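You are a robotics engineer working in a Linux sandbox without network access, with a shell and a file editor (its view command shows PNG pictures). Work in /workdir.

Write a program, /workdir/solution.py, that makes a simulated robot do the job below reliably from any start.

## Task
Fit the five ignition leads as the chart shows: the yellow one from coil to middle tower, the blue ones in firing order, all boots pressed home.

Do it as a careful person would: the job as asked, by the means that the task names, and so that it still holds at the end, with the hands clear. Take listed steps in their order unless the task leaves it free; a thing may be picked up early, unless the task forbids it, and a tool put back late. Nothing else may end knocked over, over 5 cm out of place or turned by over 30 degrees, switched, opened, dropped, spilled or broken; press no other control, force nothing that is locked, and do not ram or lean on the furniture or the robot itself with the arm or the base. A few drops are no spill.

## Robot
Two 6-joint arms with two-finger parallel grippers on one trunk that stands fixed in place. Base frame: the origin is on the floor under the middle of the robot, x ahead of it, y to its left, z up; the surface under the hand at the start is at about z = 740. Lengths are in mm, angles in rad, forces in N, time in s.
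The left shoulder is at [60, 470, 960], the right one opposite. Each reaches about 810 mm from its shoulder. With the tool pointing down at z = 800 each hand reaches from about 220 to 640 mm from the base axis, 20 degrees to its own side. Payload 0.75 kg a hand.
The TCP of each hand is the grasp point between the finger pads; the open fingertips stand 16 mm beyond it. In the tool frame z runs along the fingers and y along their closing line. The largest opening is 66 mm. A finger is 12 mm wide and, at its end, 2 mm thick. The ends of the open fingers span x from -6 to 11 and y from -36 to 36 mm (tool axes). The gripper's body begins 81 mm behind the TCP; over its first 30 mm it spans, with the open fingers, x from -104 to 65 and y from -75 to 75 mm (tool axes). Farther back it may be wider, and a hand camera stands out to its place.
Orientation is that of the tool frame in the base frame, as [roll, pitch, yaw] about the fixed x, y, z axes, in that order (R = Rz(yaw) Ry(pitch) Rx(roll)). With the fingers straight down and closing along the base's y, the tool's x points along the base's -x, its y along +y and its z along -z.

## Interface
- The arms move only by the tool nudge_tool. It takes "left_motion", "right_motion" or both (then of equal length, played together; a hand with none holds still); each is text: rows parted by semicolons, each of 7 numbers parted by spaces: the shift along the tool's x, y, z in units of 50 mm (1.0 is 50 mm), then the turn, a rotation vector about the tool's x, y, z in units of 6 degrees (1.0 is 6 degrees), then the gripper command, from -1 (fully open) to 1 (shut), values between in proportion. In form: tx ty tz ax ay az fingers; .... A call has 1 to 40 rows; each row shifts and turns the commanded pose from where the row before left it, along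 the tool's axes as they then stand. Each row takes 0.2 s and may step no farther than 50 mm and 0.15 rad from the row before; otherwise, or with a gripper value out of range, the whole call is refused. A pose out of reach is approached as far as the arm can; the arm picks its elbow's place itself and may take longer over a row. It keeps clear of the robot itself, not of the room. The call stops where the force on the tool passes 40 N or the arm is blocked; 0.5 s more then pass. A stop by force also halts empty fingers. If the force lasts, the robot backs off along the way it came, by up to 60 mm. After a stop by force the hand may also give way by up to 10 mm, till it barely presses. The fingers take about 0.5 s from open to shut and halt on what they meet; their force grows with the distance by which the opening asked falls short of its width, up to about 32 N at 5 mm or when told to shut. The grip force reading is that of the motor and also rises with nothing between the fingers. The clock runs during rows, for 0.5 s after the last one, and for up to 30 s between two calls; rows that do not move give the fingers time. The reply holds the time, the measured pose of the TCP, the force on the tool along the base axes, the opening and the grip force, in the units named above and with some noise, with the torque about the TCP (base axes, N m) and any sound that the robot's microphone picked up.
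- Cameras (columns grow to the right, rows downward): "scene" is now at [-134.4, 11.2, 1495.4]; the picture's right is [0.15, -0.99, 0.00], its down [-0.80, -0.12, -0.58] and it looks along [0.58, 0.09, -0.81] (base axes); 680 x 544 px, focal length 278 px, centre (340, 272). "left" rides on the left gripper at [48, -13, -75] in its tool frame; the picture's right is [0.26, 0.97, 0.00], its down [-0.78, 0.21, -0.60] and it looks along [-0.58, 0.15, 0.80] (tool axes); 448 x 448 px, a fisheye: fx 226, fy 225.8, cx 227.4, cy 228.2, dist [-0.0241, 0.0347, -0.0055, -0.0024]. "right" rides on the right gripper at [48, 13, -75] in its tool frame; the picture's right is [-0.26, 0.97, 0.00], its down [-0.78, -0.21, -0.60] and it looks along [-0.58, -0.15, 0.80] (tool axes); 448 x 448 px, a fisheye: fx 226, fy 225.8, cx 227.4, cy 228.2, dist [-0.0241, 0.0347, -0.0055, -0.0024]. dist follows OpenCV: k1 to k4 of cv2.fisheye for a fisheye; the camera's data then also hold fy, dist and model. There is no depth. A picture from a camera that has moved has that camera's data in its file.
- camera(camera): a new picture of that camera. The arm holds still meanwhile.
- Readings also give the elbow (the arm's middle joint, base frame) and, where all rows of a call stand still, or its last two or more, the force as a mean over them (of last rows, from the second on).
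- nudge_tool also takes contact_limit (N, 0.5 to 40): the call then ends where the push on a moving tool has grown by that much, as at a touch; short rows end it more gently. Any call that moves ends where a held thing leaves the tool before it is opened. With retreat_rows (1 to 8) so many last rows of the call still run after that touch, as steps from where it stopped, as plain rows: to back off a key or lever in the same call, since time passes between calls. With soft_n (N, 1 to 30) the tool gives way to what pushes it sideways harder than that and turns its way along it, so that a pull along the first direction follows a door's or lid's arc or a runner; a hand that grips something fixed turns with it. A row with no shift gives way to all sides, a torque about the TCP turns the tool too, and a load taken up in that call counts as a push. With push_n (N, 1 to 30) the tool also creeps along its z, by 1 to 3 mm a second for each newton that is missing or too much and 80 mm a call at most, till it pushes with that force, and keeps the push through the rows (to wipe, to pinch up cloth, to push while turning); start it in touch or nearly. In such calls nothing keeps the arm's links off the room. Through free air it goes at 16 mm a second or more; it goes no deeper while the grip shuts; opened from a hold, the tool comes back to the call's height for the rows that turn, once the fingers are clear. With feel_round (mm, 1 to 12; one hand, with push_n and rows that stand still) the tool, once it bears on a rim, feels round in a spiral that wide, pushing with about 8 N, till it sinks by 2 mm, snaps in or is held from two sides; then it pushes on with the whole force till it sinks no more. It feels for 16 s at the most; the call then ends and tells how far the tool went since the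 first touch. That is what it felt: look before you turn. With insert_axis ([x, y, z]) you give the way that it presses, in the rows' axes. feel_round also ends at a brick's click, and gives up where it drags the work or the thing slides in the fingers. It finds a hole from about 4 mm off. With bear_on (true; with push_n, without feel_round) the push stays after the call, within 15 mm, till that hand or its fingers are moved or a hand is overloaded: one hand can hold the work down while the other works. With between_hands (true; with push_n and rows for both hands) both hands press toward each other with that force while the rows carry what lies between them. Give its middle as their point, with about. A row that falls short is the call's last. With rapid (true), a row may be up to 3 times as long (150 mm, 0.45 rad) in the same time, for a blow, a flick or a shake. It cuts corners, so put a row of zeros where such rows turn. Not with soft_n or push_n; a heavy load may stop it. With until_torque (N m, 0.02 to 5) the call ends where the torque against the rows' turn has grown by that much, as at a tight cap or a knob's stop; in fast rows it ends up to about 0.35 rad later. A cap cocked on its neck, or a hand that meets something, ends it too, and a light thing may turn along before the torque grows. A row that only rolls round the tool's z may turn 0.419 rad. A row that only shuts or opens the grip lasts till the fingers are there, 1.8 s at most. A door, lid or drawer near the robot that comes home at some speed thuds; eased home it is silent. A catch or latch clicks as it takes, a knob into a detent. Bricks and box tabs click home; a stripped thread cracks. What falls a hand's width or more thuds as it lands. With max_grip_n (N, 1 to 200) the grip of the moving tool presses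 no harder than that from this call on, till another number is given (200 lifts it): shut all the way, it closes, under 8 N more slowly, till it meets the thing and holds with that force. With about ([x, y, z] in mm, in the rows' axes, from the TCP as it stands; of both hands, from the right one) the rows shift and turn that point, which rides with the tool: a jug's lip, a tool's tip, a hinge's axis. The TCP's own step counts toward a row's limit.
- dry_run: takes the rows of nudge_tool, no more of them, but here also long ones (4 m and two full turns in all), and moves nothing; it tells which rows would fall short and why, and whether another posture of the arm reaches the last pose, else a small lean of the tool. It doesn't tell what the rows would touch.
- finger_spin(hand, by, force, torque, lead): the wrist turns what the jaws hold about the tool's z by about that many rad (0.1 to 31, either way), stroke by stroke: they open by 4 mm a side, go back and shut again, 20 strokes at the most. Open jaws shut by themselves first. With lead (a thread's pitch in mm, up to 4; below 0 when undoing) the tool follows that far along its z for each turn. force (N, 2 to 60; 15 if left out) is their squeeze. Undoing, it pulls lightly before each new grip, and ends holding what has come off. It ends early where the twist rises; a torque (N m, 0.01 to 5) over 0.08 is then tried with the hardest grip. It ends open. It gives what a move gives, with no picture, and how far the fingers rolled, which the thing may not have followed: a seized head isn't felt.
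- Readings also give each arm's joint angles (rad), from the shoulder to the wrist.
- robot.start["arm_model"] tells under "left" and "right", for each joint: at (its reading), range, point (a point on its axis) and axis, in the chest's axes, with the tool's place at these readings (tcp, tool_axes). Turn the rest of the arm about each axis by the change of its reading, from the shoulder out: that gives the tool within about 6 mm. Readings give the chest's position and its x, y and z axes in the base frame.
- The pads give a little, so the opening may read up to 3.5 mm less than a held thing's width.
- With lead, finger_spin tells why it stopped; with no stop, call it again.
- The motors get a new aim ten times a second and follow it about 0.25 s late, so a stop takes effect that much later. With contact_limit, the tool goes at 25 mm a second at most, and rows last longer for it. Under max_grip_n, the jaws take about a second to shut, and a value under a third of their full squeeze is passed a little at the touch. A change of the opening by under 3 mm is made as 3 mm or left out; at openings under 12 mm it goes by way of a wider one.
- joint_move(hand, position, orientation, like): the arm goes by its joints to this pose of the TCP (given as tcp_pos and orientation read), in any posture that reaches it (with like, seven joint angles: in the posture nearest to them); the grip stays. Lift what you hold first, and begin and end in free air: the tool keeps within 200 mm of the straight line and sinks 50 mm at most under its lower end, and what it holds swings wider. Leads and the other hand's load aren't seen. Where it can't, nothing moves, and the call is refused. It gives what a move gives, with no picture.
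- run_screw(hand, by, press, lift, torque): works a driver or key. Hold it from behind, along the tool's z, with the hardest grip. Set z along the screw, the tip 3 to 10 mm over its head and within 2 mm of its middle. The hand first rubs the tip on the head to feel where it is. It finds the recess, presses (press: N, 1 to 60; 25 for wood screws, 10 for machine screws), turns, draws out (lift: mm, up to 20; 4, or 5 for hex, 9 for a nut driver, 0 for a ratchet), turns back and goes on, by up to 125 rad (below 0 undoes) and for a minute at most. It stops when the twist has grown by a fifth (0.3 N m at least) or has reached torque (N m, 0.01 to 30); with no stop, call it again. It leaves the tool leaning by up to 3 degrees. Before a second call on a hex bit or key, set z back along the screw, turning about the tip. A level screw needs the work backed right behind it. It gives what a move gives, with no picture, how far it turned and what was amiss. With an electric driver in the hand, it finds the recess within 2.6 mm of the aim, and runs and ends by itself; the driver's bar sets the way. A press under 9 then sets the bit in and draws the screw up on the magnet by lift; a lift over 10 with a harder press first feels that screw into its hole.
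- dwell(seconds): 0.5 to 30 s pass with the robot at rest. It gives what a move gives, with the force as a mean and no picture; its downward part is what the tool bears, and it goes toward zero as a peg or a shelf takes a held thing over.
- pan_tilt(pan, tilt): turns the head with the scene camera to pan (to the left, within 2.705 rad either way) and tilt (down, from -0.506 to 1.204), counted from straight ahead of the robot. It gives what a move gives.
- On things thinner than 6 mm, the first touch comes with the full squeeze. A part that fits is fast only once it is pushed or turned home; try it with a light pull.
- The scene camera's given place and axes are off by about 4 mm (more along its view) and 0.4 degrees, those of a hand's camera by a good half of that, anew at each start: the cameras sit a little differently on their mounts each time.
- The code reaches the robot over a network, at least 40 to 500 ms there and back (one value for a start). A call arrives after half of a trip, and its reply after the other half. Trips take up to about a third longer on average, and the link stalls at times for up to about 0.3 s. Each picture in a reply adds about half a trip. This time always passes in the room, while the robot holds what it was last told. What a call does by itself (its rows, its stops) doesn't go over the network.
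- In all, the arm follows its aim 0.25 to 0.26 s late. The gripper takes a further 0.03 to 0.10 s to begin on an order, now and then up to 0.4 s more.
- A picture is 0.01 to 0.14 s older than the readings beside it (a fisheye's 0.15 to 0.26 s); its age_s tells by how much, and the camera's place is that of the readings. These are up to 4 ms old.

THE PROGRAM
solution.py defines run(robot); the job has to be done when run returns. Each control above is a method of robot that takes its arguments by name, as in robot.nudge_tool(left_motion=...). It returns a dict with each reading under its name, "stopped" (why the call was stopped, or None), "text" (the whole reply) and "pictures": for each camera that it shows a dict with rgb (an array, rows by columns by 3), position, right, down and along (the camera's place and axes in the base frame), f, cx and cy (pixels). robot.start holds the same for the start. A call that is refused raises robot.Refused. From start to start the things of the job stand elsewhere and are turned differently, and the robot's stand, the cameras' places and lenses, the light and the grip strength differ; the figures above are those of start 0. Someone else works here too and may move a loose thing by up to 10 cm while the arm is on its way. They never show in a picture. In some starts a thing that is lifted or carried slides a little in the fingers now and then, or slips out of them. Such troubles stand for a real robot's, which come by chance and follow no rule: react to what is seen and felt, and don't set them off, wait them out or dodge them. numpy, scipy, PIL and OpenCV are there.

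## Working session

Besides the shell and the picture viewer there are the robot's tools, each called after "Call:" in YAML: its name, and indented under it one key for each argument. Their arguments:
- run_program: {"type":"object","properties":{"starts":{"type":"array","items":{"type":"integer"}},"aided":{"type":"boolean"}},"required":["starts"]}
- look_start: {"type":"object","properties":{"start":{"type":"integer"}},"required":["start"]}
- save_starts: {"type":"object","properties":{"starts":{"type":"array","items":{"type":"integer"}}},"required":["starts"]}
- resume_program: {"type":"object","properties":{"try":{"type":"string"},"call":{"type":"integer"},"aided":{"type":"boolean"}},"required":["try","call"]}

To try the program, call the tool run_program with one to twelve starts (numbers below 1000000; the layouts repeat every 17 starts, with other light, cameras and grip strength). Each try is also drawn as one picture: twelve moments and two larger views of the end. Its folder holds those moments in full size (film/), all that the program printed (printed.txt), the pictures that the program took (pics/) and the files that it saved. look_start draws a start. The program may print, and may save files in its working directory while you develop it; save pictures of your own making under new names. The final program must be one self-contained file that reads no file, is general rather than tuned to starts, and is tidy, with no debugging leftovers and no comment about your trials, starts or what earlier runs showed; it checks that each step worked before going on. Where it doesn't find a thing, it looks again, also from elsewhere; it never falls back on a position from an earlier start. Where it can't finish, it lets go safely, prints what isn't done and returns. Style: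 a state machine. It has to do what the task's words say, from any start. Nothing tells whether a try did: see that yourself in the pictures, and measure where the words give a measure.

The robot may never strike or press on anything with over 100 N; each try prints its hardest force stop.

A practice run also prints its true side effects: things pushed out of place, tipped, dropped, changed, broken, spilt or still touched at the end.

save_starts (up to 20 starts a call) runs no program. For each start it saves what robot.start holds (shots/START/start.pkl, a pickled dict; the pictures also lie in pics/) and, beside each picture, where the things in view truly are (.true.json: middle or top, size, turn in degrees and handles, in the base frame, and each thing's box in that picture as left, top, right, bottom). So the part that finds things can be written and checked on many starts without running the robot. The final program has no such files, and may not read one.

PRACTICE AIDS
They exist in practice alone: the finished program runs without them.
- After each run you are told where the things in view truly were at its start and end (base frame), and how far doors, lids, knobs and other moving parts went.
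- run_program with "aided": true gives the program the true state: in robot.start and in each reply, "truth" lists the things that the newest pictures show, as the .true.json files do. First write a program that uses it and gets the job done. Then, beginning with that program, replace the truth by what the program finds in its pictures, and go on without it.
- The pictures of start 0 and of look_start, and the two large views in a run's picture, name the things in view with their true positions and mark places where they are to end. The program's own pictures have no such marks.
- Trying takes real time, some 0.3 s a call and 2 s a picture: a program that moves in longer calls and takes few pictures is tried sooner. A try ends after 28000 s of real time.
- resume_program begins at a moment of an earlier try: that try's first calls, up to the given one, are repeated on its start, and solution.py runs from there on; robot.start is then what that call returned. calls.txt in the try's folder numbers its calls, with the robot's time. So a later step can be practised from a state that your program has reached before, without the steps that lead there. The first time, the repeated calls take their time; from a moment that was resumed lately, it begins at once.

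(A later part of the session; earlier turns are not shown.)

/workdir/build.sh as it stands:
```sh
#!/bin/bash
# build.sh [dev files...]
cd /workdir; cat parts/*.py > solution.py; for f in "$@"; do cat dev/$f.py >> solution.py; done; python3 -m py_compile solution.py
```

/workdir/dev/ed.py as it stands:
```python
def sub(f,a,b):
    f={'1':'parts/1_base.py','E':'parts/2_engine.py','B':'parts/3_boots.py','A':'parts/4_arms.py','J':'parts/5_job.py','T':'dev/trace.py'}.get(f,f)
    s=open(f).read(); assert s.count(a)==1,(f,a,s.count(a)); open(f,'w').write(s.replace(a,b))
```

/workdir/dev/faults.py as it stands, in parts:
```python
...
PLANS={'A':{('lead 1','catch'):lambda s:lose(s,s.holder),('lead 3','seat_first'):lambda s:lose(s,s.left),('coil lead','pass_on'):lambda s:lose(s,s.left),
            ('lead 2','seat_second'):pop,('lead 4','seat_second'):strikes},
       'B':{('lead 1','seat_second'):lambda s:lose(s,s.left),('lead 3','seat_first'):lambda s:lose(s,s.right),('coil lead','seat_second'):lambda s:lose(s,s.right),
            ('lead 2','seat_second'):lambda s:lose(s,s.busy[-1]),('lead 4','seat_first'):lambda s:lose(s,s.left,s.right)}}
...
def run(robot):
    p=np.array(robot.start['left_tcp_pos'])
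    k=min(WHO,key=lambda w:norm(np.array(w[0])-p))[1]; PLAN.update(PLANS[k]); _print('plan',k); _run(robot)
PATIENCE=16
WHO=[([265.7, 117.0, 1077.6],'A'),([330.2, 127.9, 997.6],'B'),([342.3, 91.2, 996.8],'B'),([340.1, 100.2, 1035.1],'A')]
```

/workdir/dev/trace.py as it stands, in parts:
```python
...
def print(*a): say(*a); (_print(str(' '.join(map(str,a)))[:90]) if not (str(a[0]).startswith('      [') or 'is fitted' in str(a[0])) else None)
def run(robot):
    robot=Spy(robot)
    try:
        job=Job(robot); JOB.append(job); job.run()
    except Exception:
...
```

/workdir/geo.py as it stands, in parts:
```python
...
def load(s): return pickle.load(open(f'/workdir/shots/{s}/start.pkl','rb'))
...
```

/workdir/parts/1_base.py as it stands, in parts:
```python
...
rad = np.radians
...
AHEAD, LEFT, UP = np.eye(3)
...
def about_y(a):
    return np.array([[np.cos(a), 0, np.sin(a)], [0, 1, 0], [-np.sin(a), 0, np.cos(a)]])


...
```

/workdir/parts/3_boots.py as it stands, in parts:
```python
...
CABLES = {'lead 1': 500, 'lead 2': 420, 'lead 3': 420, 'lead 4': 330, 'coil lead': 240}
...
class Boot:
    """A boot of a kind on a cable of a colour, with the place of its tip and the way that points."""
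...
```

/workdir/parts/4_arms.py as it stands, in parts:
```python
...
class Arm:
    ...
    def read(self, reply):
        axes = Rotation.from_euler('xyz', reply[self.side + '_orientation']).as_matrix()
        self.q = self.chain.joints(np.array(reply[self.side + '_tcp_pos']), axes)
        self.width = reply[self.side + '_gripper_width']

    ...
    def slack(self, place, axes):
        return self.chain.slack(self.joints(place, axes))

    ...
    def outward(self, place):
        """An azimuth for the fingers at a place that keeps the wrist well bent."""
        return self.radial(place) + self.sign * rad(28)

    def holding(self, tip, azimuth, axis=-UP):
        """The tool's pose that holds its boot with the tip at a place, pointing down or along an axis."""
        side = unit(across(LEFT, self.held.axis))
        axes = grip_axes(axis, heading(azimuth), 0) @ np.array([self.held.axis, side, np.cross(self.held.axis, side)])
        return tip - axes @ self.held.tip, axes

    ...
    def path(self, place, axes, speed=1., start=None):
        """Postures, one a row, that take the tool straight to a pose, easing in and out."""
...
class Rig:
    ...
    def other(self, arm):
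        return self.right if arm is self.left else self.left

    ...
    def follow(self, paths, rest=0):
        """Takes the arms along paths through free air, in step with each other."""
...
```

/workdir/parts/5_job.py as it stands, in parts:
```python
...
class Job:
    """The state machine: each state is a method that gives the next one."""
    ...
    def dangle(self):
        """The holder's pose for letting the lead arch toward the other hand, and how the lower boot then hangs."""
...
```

```bash
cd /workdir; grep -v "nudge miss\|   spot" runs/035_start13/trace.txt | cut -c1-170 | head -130
```

```text
== survey ['lead 1'] call 0 t 0
== choose ['lead 1'] call 24 t 61.3
   chose left plug [459.5 101.5 749.1] [26.  0.] landing None
== pick ['lead 1'] call 26 t 62.1
   lying [457.02  97.66 750.96] 0.92 crowd 0.0
   lying [457.99  98.37 751.83] 0.92 crowd 0.0
   grip left 17.2 [3.14 0.   6.89] 26.1
== hang ['lead 1'] call 45 t 93.6
catch: INJECTED slip left 16.1
   bends [64, 101] [(array([ 373.36,  197.84, 1266.75]), 16.1), (array([ 299.01, -381.13, 1050.2 ]), 66.0)]
== recover ['lead 1'] call 52 t 113.0
== hang ['lead 1'] call 55 t 117.1
== catch ['lead 1'] call 57 t 117.9
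   watch [ 24.95  28.24 -42.59] 0.89
   hung [ 25.34  28.47 -42.94] [-0.04 -0.01 -1.  ] 0.69 ([413.0, 69.0, 810.0], 143.0, 1)
   grip right 14.4 [-0.43  0.    3.89] 33.1
== carry ['lead 1'] call 77 t 148.6
== seat_first ['lead 1'] call 79 t 155.3
   seat tower 1 0
   gauge [23.82  0.3  17.91] 32.6 0.61
   feel_in True nudges 10
      [94] ['heard: snap']
   SEATED tower 1 right tip-hole along/side/z [ -0.02   0.66 -14.6 ] axis [-0.    0.01 -1.  ]
   stands tower 1 [1.0]
== seat_second ['lead 1'] call 101 t 185.5
   seat plug 1 0
   gauge [49.46  3.12 28.42] 24.9 0.2
seat_second: the boot is not to be made out in the left fingers
   bends [88, 101] [(array([563.58, 180.66, 907.97]), 15.7), (array([ 298.21, -382.49, 1053.39]), 29.4)]
== recover ['lead 1'] call 104 t 188.0
== seat_second ['lead 1'] call 107 t 193.7
   seat plug 1 0
   gauge [50.73  4.54 20.63] 12.9 0.17
seat_second: the boot is not to be made out in the left fingers
   bends [88, 101] [(array([562.23, 178.93, 909.24]), 15.6), (array([ 298.11, -382.49, 1053.39]), 32.4)]
== recover ['lead 1'] call 110 t 195.7
== seat_second ['lead 1'] call 113 t 201.4
   seat plug 1 0
   gauge [48.38  2.66 29.93] 25.5 0.17
seat_second: the boot is not to be made out in the left fingers
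   bends [88, 101] [(array([561.73, 179.8 , 908.77]), 15.6), (array([ 298.11, -382.49, 1053.39]), 32.4)]
== recover ['lead 1'] call 116 t 203.5
== lay_down ['lead 1'] call 119 t 209.3
== choose ['lead 1'] call 124 t 221.7
== unplug ['lead 1'] call 125 t 226.2
   stands tower 1 [1.0]
   grip right 14.5 [-0.87  0.    4.56] 33.3
      [138] ['heard: pop']
   gauge [26.86  0.55 16.54] 21.3 0.54
== hang ['lead 1'] call 140 t 247.7
== catch ['lead 1'] call 144 t 264.8
   watch [ -7.7  -11.41  -5.61] 0.89
   hung [ -8.38 -11.3   -5.62] [-0.05 -0.16 -0.99] 0.88 ([378.0, -61.0, 840.0], 111.0, 9)
   grip left 18.4 [2.45 0.   4.83] 32.8
== turn_over ['lead 1'] call 154 t 283.0
      [155] ['stopped in row 33 (left hand): the force on the tool passed its limit at 40 N (the readings are from after the stop); the commanded pose is now the measured
turn_over: stopped in row 33 (left hand): the force on the tool passed its limit at 40 N (the readings are from after the stop); the commanded pose is now the measured on
   bends [68, 86] [(array([ 380.68,  167.51, 1189.72]), 18.4), (array([368.77,  39.71, 971.58]), 14.6)]
== recover ['lead 1'] call 156 t 290.2
== carry ['lead 1'] call 157 t 292.0
      [158] ['stopped in row 26 (left hand): the arm was blocked; the commanded pose is now the measured one']
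carry: stopped in row 26 (left hand): the arm was blocked; the commanded pose is now the measured one
   bends [99, 92] [(array([509.12, 190.43, 909.24]), 18.4), (array([ 501.48, -120.11,  931.96]), 14.6)]
== recover ['lead 1'] call 159 t 297.7
== carry ['lead 1'] call 161 t 301.8
      [162] ['stopped in row 9 (left hand): the arm was blocked; the commanded pose is now the measured one']
carry: stopped in row 9 (left hand): the arm was blocked; the commanded pose is now the measured one
   bends [100, 91] [(array([505.34, 198.11, 909.96]), 18.4), (array([ 503.63, -115.42,  938.14]), 14.6)]
== recover ['lead 1'] call 163 t 304.2
== lay_down ['lead 1'] call 165 t 308.2
      [169] ['stopped in row 10 (left hand): the arm was blocked; the commanded pose is now the measured one']
lay_down: stopped in row 10 (left hand): the arm was blocked; the commanded pose is now the measured one
   bends [115, 108] [(array([375.78, 181.38, 960.53]), 18.2), (array([ 312.57, -191.25, 1005.15]), 38.2)]
== recover ['lead 1'] call 170 t 317.9
== lay_down ['lead 1'] call 172 t 321.1
      [176] ['left hand out of reach, approached as far as the arm can: row 1 (row 1: the arm is stretched; short by 30.0 mm and 0.087 rad)']
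lay_down: an arm fell short
   bends [7, 101] [(array([ 353.52,  115.4 , 1315.49]), 18.2), (array([ 300.87, -379.64, 1045.71]), 32.2)]
== recover ['lead 1'] call 177 t 337.6
== lay_down ['lead 1'] call 179 t 340.8
== choose ['lead 1'] call 186 t 366.3
   chose left plug [251.  312.  749.1] [8. 7.] landing [342.5 312.  749.1]
== pick ['lead 1'] call 188 t 370.9
   lying [220.03 277.38 749.95] 0.32 crowd 0.87
pick: the boot is not where it was seen
   bends [119, 100] [(array([252.72, 310.97, 882.08]), 66.0), (array([ 299.7 , -379.46, 1049.65]), 32.2)]
== recover ['lead 1'] call 191 t 380.2
== choose ['lead 1'] call 195 t 387.4
   chose left plug [253.  228.  749.1] [-5.  7.] landing [342.5 228.  749.1]
== pick ['lead 1'] call 197 t 392.7
   lying [266.86 241.85 749.91] -0.23 crowd 0.0
pick: the boot is not where it was seen
   bends [107, 101] [(array([254.13, 229.1 , 882.99]), 66.0), (array([ 299.82, -380.42, 1049.75]), 32.2)]
== recover ['lead 1'] call 200 t 402.4
== choose ['lead 1'] call 204 t 409.5
   chose left plug [251.  306.5 749.1] [8. 7.] landing [342.5 306.5 749.1]
== pick ['lead 1'] call 206 t 415.2
   lying [219.14 277.05 749.9 ] 0.31 crowd 0.84
pick: the boot is not where it was seen
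   bends [118, 100] [(array([251.66, 302.42, 881.06]), 66.0), (array([ 299.79, -379.28, 1049.75]), 32.2)]
== recover ['lead 1'] call 209 t 424.5
== choose ['lead 1'] call 213 t 431.6
   chose left plug [253.  228.  749.1] [-5.  7.] landing [342.5 228.  749.1]
== pick ['lead 1'] call 215 t 436.9
   lying [282.58 222.63 749.9 ] -0.02 crowd 0.0
pick: the boot is not where it was seen
   bends [108, 100] [(array([254.05, 229.  , 881.7 ]), 66.0), (array([ 300.42, -380.81, 1049.68]), 32.2)]
== recover ['lead 1'] call 218 t 446.2
== choose ['lead 1'] call 222 t 453.4
   chose left tower [347.5 140.5 749.1] [18.  0.] landing None
== pick ['lead 1'] call 224 t 459.1
   lying [350.16 140.49 748.88] 0.89 crowd 0.0
   lying [349.87 140.42 749.73] 0.91 crowd 0.0
   grip left 14.6 [-0.6   0.    7.33] 18.0
== hang ['lead 1'] call 239 t 489.1
== lay_down ['lead 1'] call 240 t 489.1
      [242] ['heard: thud']
== choose ['lead 1'] call 247 t 521.6
   chose right tower [295.   15.  749.1] [-5.  0.] landing [357.5  15.  749.1]
== pick ['lead 1'] call 249 t 526.7
   lying [293.65  14.14 747.9 ] 0.91 crowd 0.01
   lying [293.72  14.02 748.4 ] 0.94 crowd 0.27
   grip right 14.6 [1.29 0.   9.23] -18.9
== draw_in ['lead 1'] call 261 t 551.6
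== choose ['lead 1'] call 269 t 587.1
      [270] ['heard: thud, thud']
choose: no boot of lead 1 is in sight and in reach
   bends [101, 100] [(array([ 300.19,  380.79, 1049.32]), 28.6), (array([ 298.12, -377.15, 1054.61]), 28.7)]
== recover ['lead 1'] call 273 t 596.4
== choose ['lead 1'] call 276 t 601.0
```

View /workdir/runs/035_start13/film.png

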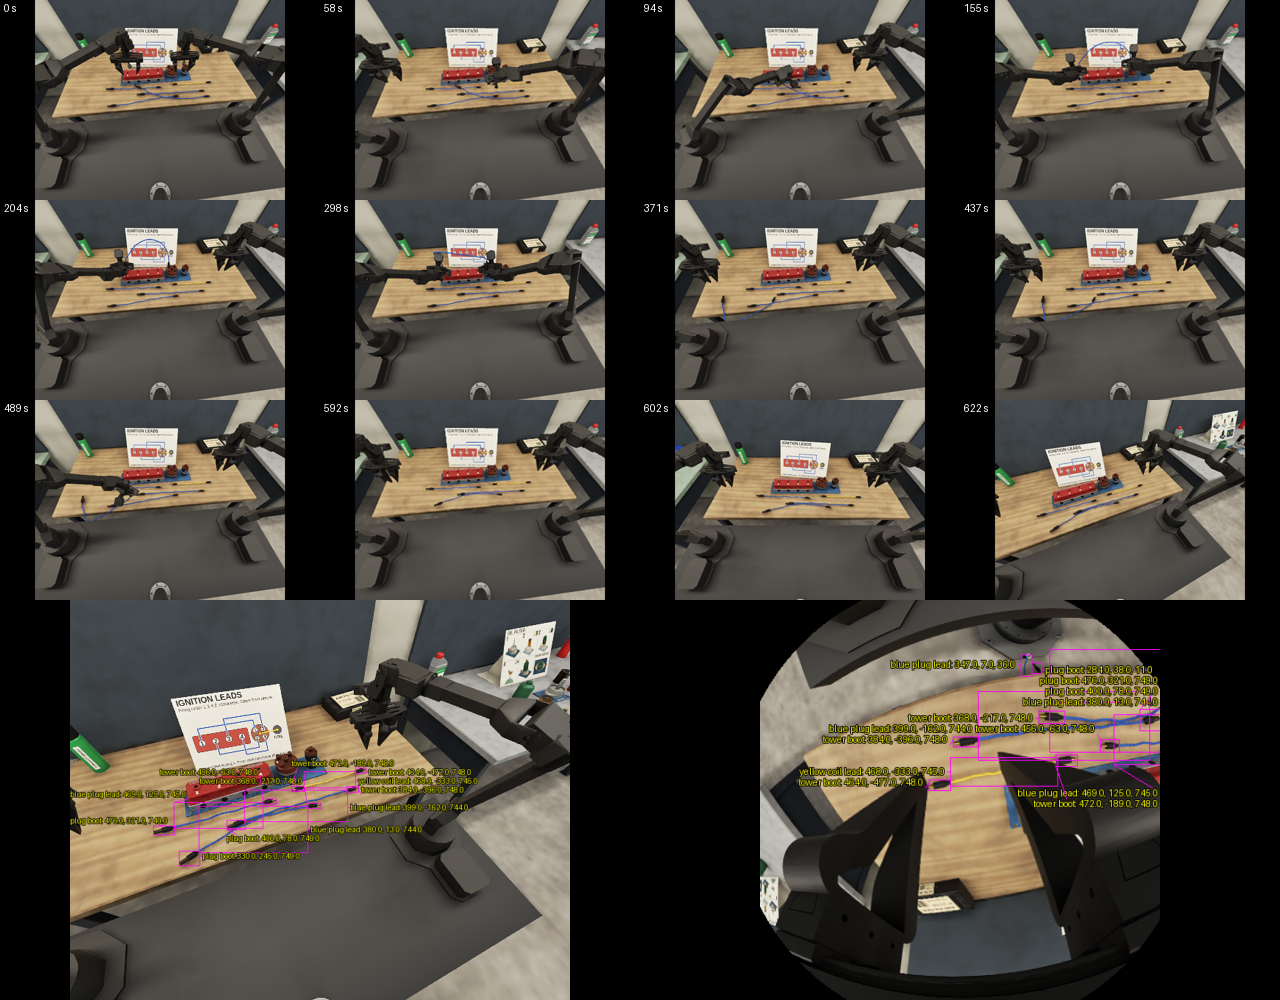

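```bash
cd /workdir && cat dev/sc.py | head -30; python3 - <<'E'
import pickle
L=pickle.load(open('runs/035_start13/log.pkl','rb'))
for i,l in enumerate(L): print(i,l['tag'],l.get('n',''),l.get('after',''),end=' | ')
E
```

```text
"""scene pictures of a dev run: sc.py RUN  (list)  |  sc.py RUN i j ..."""
import sys,pickle,numpy as np
from PIL import Image,ImageDraw
L=pickle.load(open(sys.argv[1]+'/log.pkl','rb'))
if len(sys.argv)==2:
    print(' '.join(f"{i}:{e['tag']}{e.get('after') and '-'+e['after'] or ''}{e.get('n','')}" for i,e in enumerate(L) if e['tag'] in('scene','watch')).replace('scene','S')); sys.exit()
ims=[]
for i in map(int,sys.argv[2:]):
    e=L[i]; im=Image.fromarray(e['view']['rgb'])
    if e['tag']=='scene': im=im.crop((180,60,560,364)).resize((560,448),Image.LANCZOS)
    ImageDraw.Draw(im).text((3,3),f"{i} {e['tag']} {e.get('after','')} {e.get('n','')}",fill='yellow'); ims.append(im)
c=min(3,len(ims)); W=Image.new('RGB',(560*c,448*((len(ims)+c-1)//c)))
for i,im in enumerate(ims): W.paste(im,(560*(i%c),448*(i//c)))
W.save('view/a.png')
0 scene 26  | 1 lying   | 2 lying   | 3 scene  hang | 4 scene  trouble | 5 scene  hang | 6 watch   | 7 hung   | 8 scene  carry | 9 held   | 10 stands   | 11 scene  seat_first | 12 held   | 13 scene  trouble | 14 held   | 15 scene  trouble | 16 held   | 17 scene  trouble | 18 stands   | 19 held   | 20 scene  hang | 21 watch   | 22 hung   | 23 scene  trouble | 24 scene  trouble | 25 scene  trouble | 26 scene  trouble | 27 scene  trouble | 28 scene 188  | 29 lying   | 30 scene  trouble | 31 scene 197  | 32 lying   | 33 scene  trouble | 34 scene 206  | 35 lying   | 36 scene  trouble | 37 scene 215  | 38 lying   | 39 scene  trouble | 40 scene 224  | 41 lying   | 42 lying   | 43 scene  hang | 44 scene 249  | 45 lying   | 46 lying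   | 47 scene 271  | 48 scene  trouble | 49 scene 278  | 50 scene  trouble | 51 scene 285  | 52 scene 291  | 53 fr   | 
```

```bash
cd /workdir && python3 dev/sc.py runs/035_start13 20 23 24 26 27 28
```

```text
(no output)
```

View /workdir/view/a.png

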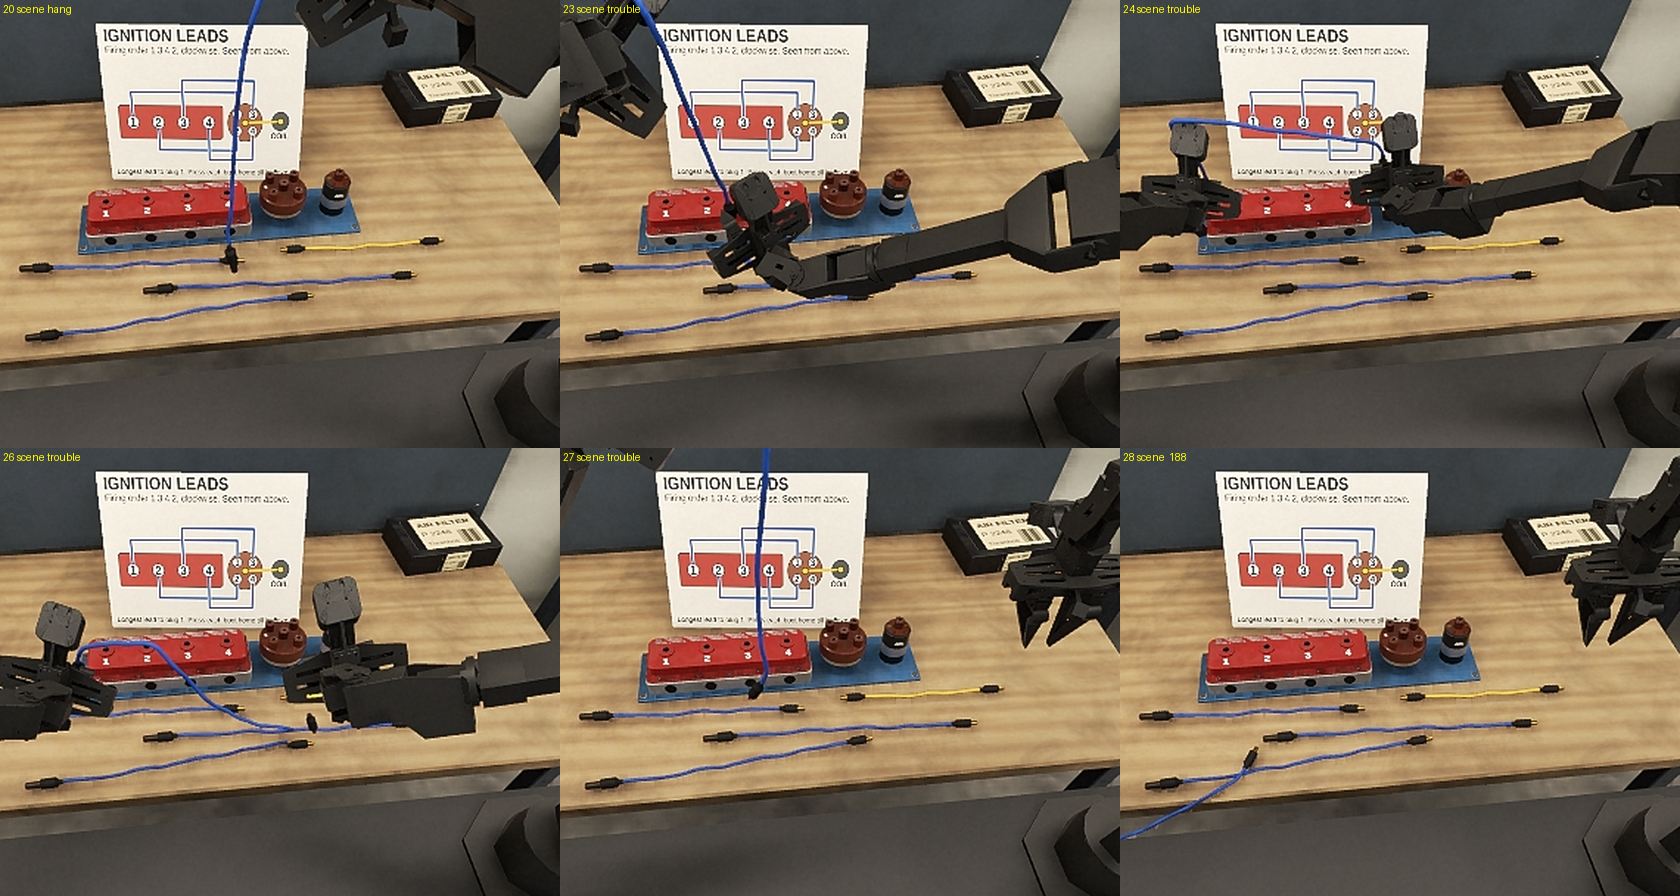

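```bash
cd /workdir && grep -c "== turn_over" runs/02[5-9]*/trace.txt runs/03*/trace.txt | tr '\n' ' '; grep -h "== turn_over" runs/02[5-9]*/trace.txt runs/03*/trace.txt; grep -v "nudge miss\|   spot" runs/035_start5/trace.txt | grep "^==\|^[a-z]\|watch\|hung" | cut -c1-130 | head -150
```

```text
runs/025_start13/trace.txt:0 runs/025_start3/trace.txt:1 runs/025_start6/trace.txt:1 runs/025_start7/trace.txt:0 runs/027_start10/trace.txt:0 runs/027_start11/trace.txt:0 runs/027_start7/trace.txt:1 runs/027_start9/trace.txt:0 runs/028_start10/trace.txt:0 runs/028_start11/trace.txt:0 runs/028_start16/trace.txt:0 runs/028_start8/trace.txt:1 runs/029_start0/trace.txt:1 runs/029_start12/trace.txt:0 runs/029_start14/trace.txt:0 runs/029_start15/trace.txt:1 runs/034_start2/trace.txt:0 runs/034_start6/trace.txt:3 runs/035_start13/trace.txt:1 runs/035_start5/trace.txt:0 == turn_over ['lead 4'] call 655 t 983.4
== turn_over ['lead 4'] call 491 t 809.9
== turn_over ['lead 4'] call 427 t 770.7
== turn_over ['lead 4'] call 405 t 676.0
== turn_over ['lead 4'] call 421 t 745.9
== turn_over ['lead 4'] call 545 t 829.7
== turn_over ['lead 2'] call 630 t 1087.5
== turn_over ['lead 4'] call 810 t 1395.0
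== turn_over ['lead 4'] call 828 t 1426.5
== turn_over ['lead 1'] call 154 t 283.0
== survey ['lead 1'] call 0 t 0
== choose ['lead 1'] call 24 t 66.6
== pick ['lead 1'] call 26 t 67.6
== hang ['lead 1'] call 40 t 93.8
== catch ['lead 1'] call 44 t 108.8
   watch [15.78 -7.46 -9.02] 0.89
   hung [14.71 -7.01 -8.77] [ 0.02 -0.01 -1.  ] 0.88 ([390.0, -55.0, 836.0], 170.0, 2)
== carry ['lead 1'] call 58 t 133.1
== seat_first ['lead 1'] call 60 t 139.3
seat_second: INJECTED slip left 0.0
== recover ['lead 1'] call 109 t 209.4
== choose ['lead 1'] call 113 t 218.4
== unplug ['lead 1'] call 114 t 223.4
== hang ['lead 1'] call 128 t 246.0
== catch ['lead 1'] call 132 t 262.6
   watch [  9.71 -14.39  -6.15] 0.86
   hung [  7.53 -13.05  -5.48] [ 0.01  0.   -1.  ] 0.84 ([383.0, -60.0, 839.0], 174.0, 2)
== carry ['lead 1'] call 148 t 289.9
== seat_first ['lead 1'] call 150 t 296.3
== seat_second ['lead 1'] call 168 t 326.2
== choose ['lead 3'] call 194 t 361.2
== pick ['lead 3'] call 196 t 367.2
== hang ['lead 3'] call 209 t 391.8
== catch ['lead 3'] call 213 t 406.0
   watch [ 6.83  0.96 -5.11] 0.93
   hung [ 5.18  1.69 -4.7 ] [ 0.02  0.   -1.  ] 0.8 ([380.0, -9.0, 840.0], 177.0, 2)
== carry ['lead 3'] call 226 t 429.1
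seat_first: INJECTED slip right 0.0
== recover ['lead 3'] call 231 t 440.1
== hang ['lead 3'] call 236 t 453.6
== catch ['lead 3'] call 239 t 467.6
   watch [4.83 7.03 9.42] 0.87
   hung [-0.22  5.01  9.86] [ 0.04  0.24 -0.97] 0.81 ([378.0, 10.0, 861.0], 36.0, 16)
== carry ['lead 3'] call 248 t 487.8
== seat_first ['lead 3'] call 250 t 492.8
== seat_second ['lead 3'] call 290 t 550.1
== choose ['coil lead'] call 312 t 580.0
== pick ['coil lead'] call 314 t 585.5
== hang ['coil lead'] call 327 t 609.9
== catch ['coil lead'] call 331 t 625.4
   watch [7.65 4.9  3.11] 0.81
   hung [5.85 5.29 3.35] [ 0.04  0.44 -0.9 ] 0.8 ([381.0, 84.0, 858.0], -179.0, 26)
== carry ['coil lead'] call 340 t 645.9
== seat_first ['coil lead'] call 342 t 650.1
== pass_on ['coil lead'] call 374 t 693.5
   watch [-6.94  8.21 -0.79] 0.92
   hung [-7.03  5.45 -0.27] [-0.13  0.11 -0.99] 0.89 ([400.0, -95.0, 857.0], -53.0, 11)
seat_second: INJECTED slip right 0.0
== recover ['coil lead'] call 394 t 741.0
== choose ['coil lead'] call 398 t 749.0
== unplug ['coil lead'] call 399 t 755.6
== hang ['coil lead'] call 410 t 775.2
== catch ['coil lead'] call 413 t 788.8
   watch [-33.98  -9.15  -4.04] 0.89
   hung [-32.54  -9.98  -4.46] [-0.13  0.21 -0.97] 0.79 ([343.0, 68.0, 850.0], -153.0, 17)
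== carry ['coil lead'] call 422 t 807.9
== seat_first ['coil lead'] call 424 t 812.4
== pass_on ['coil lead'] call 440 t 834.6
   watch [-4.02  7.91  0.67] 0.92
   hung [-4.34  4.12  1.3 ] [-0.15  0.13 -0.98] 0.87 ([401.0, -97.0, 858.0], -53.0, 12)
== seat_second ['coil lead'] call 457 t 877.7
== choose ['lead 2'] call 476 t 906.7
== pick ['lead 2'] call 478 t 914.2
== hang ['lead 2'] call 491 t 938.4
== catch ['lead 2'] call 495 t 951.8
   watch [27.98 -1.52 -7.07] 0.94
   hung [25.65 -0.66 -6.58] [ 0.01  0.   -1.  ] 0.9 ([401.0, -11.0, 839.0], 161.0, 1)
== carry ['lead 2'] call 504 t 970.8
== seat_first ['lead 2'] call 506 t 976.5
seat_second: INJECTED slip left 0.0
== recover ['lead 2'] call 535 t 1022.2
== choose ['lead 2'] call 539 t 1030.5
== unplug ['lead 2'] call 540 t 1035.2
== hang ['lead 2'] call 553 t 1056.9
== catch ['lead 2'] call 557 t 1074.5
   watch [-3.6  -3.7  -3.33] 0.93
   hung [-5.03 -3.06 -2.87] [-0.03  0.03 -1.  ] 0.84 ([370.0, -14.0, 842.0], -177.0, 2)
== carry ['lead 2'] call 566 t 1093.6
== seat_first ['lead 2'] call 568 t 1100.0
== seat_second ['lead 2'] call 599 t 1146.6
== choose ['lead 4'] call 621 t 1176.8
== pick ['lead 4'] call 623 t 1182.5
== hang ['lead 4'] call 636 t 1207.0
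== catch ['lead 4'] call 640 t 1220.9
   watch [  5.72 -22.11  19.15] 0.92
   hung [  4.01 -22.38  19.42] [-0.02 -0.15 -0.99] 0.89 ([381.0, -61.0, 871.0], 46.0, 8)
== carry ['lead 4'] call 649 t 1241.2
seat_first: INJECTED slip left 5.5 right 5.0
== recover ['lead 4'] call 654 t 1250.5
== lay_down ['lead 4'] call 657 t 1257.6
== choose ['lead 4'] call 667 t 1297.4
== pick ['lead 4'] call 669 t 1302.4
== hang ['lead 4'] call 684 t 1327.9
== catch ['lead 4'] call 688 t 1342.3
   watch [ 0.77 -7.72 26.55] 0.93
   hung [ 0.28 -7.37 26.68] [ 0.01 -0.11 -0.99] 0.92 ([375.0, 24.0, 872.0], -82.0, 8)
== carry ['lead 4'] call 697 t 1361.2
== seat_first ['lead 4'] call 699 t 1366.7
== seat_second ['lead 4'] call 744 t 1432.8
== choose [] call 769 t 1467.0
== inspect [] call 770 t 1472.8
all five leads are fitted
```

```bash
cd /workdir && PYTHONPATH=dev python3 - <<'E'
from ed import sub
sub('J', '''        """Hangs the lead from the other hand, so that the first can take its end anew."""
        arm, self.holder = self.holder, self.rig.other(self.holder)
        place, axes, lower = self.dangle()
''', '''        """Hangs the lead from the other hand, so that the first can take its end anew.

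        The hands pass each other well apart, so that the cable arches between them instead of flopping over one.
        """
        arm, self.holder = self.holder, self.rig.other(self.holder)
        place, axes, lower = self.dangle()
        middle = np.array([self.lane, 0, (place[2] + lower.tip[2]) / 2])
        tips = {hand: middle + .35 * CABLES[self.lead] * hand.sign * LEFT for hand in self.rig.arms}
        self.rig.follow({hand: hand.path(*hand.holding(tip, hand.outward(tip)), .6) for hand, tip in tips.items()})
''')
E
./build.sh hooks trace faults && awk 'length>120' parts/*.py; cat > dev/t4.py <<'E'
import pickle,sys
exec(''.join(open(f'/workdir/parts/{n}').read() for n in ('1_base.py','2_engine.py','3_boots.py','4_arms.py','5_job.py')))
class R: pass
for s in (0,3,13,6):
    r=R(); r.start=pickle.load(open(f'shots/{s}/start.pkl','rb'))
    j=Job(r)
    for lane in (340,380):
      for L,zs in ((500,1050),(420,1010),(330,970),(240,900)):
        out=[]
        for a in j.rig.arms:
            for pitch in (0,20,33):
                ax=about_y(-rad(pitch))@AHEAD
                a.held=Boot('tower','blue',np.array([0,0,5])+29*ax,ax)
                tip=np.array([lane,.35*L*a.sign,zs])
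                out.append(round(a.slack(*a.holding(tip,a.outward(tip))),2))
        if s==0: print(lane,L,out)
E
python3 dev/t4.py
```

```text
340 500 [np.float64(0.69), np.float64(0.59), np.float64(0.59), np.float64(0.69), np.float64(0.59), np.float64(0.59)]
340 420 [np.float64(0.52), np.float64(0.56), np.float64(0.5), np.float64(0.52), np.float64(0.56), np.float64(0.5)]
340 330 [np.float64(0.39), np.float64(0.56), np.float64(0.44), np.float64(0.4), np.float64(0.56), np.float64(0.44)]
340 240 [np.float64(0.23), np.float64(0.55), np.float64(0.4), np.float64(0.23), np.float64(0.55), np.float64(0.4)]
380 500 [np.float64(0.68), np.float64(0.56), np.float64(0.56), np.float64(0.68), np.float64(0.56), np.float64(0.56)]
380 420 [np.float64(0.53), np.float64(0.54), np.float64(0.48), np.float64(0.53), np.float64(0.54), np.float64(0.49)]
380 330 [np.float64(0.42), np.float64(0.54), np.float64(0.43), np.float64(0.42), np.float64(0.54), np.float64(0.43)]
380 240 [np.float64(0.26), np.float64(0.59), np.float64(0.38), np.float64(0.27), np.float64(0.59), np.float64(0.38)]
```

```bash
cd /workdir && python3 - <<'E'
s=open('dev/faults.py').read()
s=s.replace("PLAN={}\n","""PLANS['C']={}
PLAN={}; TURNED=[]
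_catch=Job.catch
def catch(s):
    r=_catch(s)
    if KIND[0]=='C' and s.lead not in TURNED:
        TURNED.append(s.lead); return s.turn_over
    return r
Job.catch=catch
KIND=['A']
""",1).replace("PLAN.update(PLANS[k]);","PLAN.update(PLANS[k]); KIND[0]=k;")
open('dev/faults.py','w').write(s)
import pickle
for k in (2,5,6,13): print(k,pickle.load(open(f'shots/{k}/start.pkl','rb'))['left_tcp_pos'])
E
```

```text
2 [265.7, 117.0, 1077.6]
5 [330.2, 127.9, 997.6]
6 [342.3, 91.2, 996.8]
13 [340.1, 100.2, 1035.1]
```

```bash
cd /workdir && sed -i "s/(\[265.7, 117.0, 1077.6\],'A')/([265.7, 117.0, 1077.6],'C')/" dev/faults.py && ./build.sh hooks trace faults
```

```text
(no output)
```

Call:
run_program:
  starts: [13,2]
  aided: true

```text
start 13: the program ran to its end; ended at 1717 s after 947 calls; force stops 2, the hardest at 51 N; side effects: none; picture: runs/036_start13/film.png
truly, at the start (base frame, mm): blue plug lead middle [359.0, -150.0, 748.0]; plug boot middle [468.0, 102.0, 756.0], turned -33.0 degrees; tower boot middle [330.0, -418.0, 748.0], turned -180.0 degrees; blue plug lead middle [341.0, 50.0, 744.0]; plug boot middle [319.0, 289.0, 749.0], turned -177.0 degrees; tower boot middle [356.0, -184.0, 748.0], turned 180.0 degrees; blue plug lead middle [392.0, -160.0, 744.0]; plug boot middle [399.0, 81.0, 749.0], turned 179.0 degrees; tower boot middle [384.0, -394.0, 748.0], turned 178.0 degrees; blue plug lead middle [466.0, 126.0, 745.0]; plug boot middle [476.0, 321.0, 749.0], turned 177.0 degrees; tower boot middle [455.0, -63.0, 748.0], turned 177.0 degrees; yellow coil lead middle [468.0, -333.0, 745.0]; tower boot middle [472.0, -189.0, 748.0], turned 178.0 degrees; tower boot middle [464.0, -477.0, 748.0], turned 178.0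 degrees
truly, at the end (base frame, mm): blue plug lead middle [619.0, 14.0, 951.0]; plug boot middle [575.0, 175.0, 821.0], turned 142.0 degrees; tower boot middle [600.0, -155.0, 846.0], turned 75.0 degrees; blue plug lead middle [578.0, -25.0, 945.0]; plug boot middle [575.0, 95.0, 821.0], turned 69.0 degrees; tower boot middle [550.0, -155.0, 846.0], turned -172.0 degrees; blue plug lead middle [602.0, -86.0, 950.0]; plug boot middle [575.0, 15.0, 821.0], turned -173.0 degrees; tower boot middle [600.0, -205.0, 846.0], turned 23.0 degrees; blue plug lead middle [564.0, -128.0, 935.0]; plug boot middle [575.0, -65.0, 821.0], turned -143.0 degrees; tower boot middle [550.0, -205.0, 846.0], turned -17.0 degrees; yellow coil lead middle [593.0, -252.0, 908.0]; tower boot middle [575.0, -180.0, 846.0], turned 160.0 degrees; tower boot middle [580.0, -292.0, 858.0], turned 97.0 degrees
plan A
catch: INJECTED slip right 0.0
seat_first: INJECTED slip left 4.4
pick: the boot is not where it was seen
pick: the boot is not where it was seen
pick: stopped in row 1 (right hand): the force on the tool passed its limit at 51 N (the r
pick: the boot is not where it was seen
pick: the boot is not where it was seen
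pick: the boot is not where it was seen
pick: the boot is not where it was seen
pass_on: INJECTED slip left 0.0
turn_over: an arm fell short
press_again: stopped in row 7 (right hand): the force on the tool passed its limit at 40 N
seat_second: INJECTED strikes
all five leads are fitted

start 2: the program ran to its end; ended at 1166 s after 580 calls; force stops 0; side effects: none; picture: runs/036_start2/film.png
truly, at the start (base frame, mm): blue plug lead middle [310.0, -32.0, 747.0]; plug boot middle [371.0, 242.0, 750.0], turned 145.0 degrees; tower boot middle [277.0, -303.0, 748.0], turned 175.0 degrees; blue plug lead middle [322.0, 136.0, 744.0]; plug boot middle [332.0, 375.0, 749.0], turned 169.0 degrees; tower boot middle [331.0, -98.0, 748.0], turned 180.0 degrees; blue plug lead middle [350.0, -96.0, 744.0]; plug boot middle [356.0, 145.0, 749.0], turned 176.0 degrees; tower boot middle [344.0, -330.0, 748.0], turned 179.0 degrees; blue plug lead middle [396.0, 201.0, 745.0]; plug boot middle [398.0, 397.0, 749.0], turned 179.0 degrees; tower boot middle [394.0, 12.0, 748.0], turned 179.0 degrees; yellow coil lead middle [411.0, -206.0, 745.0]; tower boot middle [400.0, -62.0, 748.0], turned -176.0 degrees; tower boot middle [421.0, -350.0, 748.0], turned -176.0 degrees
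truly, at the end (base frame, mm): blue plug lead middle [560.0, 66.0, 954.0]; plug boot middle [525.0, 225.0, 821.0], turned -154.0 degrees; tower boot middle [550.0, -105.0, 846.0], turned 23.0 degrees; blue plug lead middle [554.0, -38.0, 950.0]; plug boot middle [525.0, 65.0, 821.0], turned -155.0 degrees; tower boot middle [550.0, -155.0, 846.0], turned 21.0 degrees; blue plug lead middle [532.0, 24.0, 944.0]; plug boot middle [525.0, 145.0, 821.0], turned -152.0 degrees; tower boot middle [500.0, -105.0, 846.0], turned 21.0 degrees; blue plug lead middle [519.0, -80.0, 936.0]; plug boot middle [525.0, -15.0, 821.0], turned -173.0 degrees; tower boot middle [500.0, -155.0, 846.0], turned 23.0 degrees; yellow coil lead middle [546.0, -198.0, 913.0]; tower boot middle [530.0, -242.0, 858.0], turned -107.0 degrees; tower boot middle [525.0, -130.0, 846.0], turned 17.0 degrees
plan C
hang: stopped in row 8 (right hand): the held thing left the tool; the commanded pose is n
pick: stopped in row 7 (right hand): the held thing left the tool; the commanded pose is n
all five leads are fitted
```

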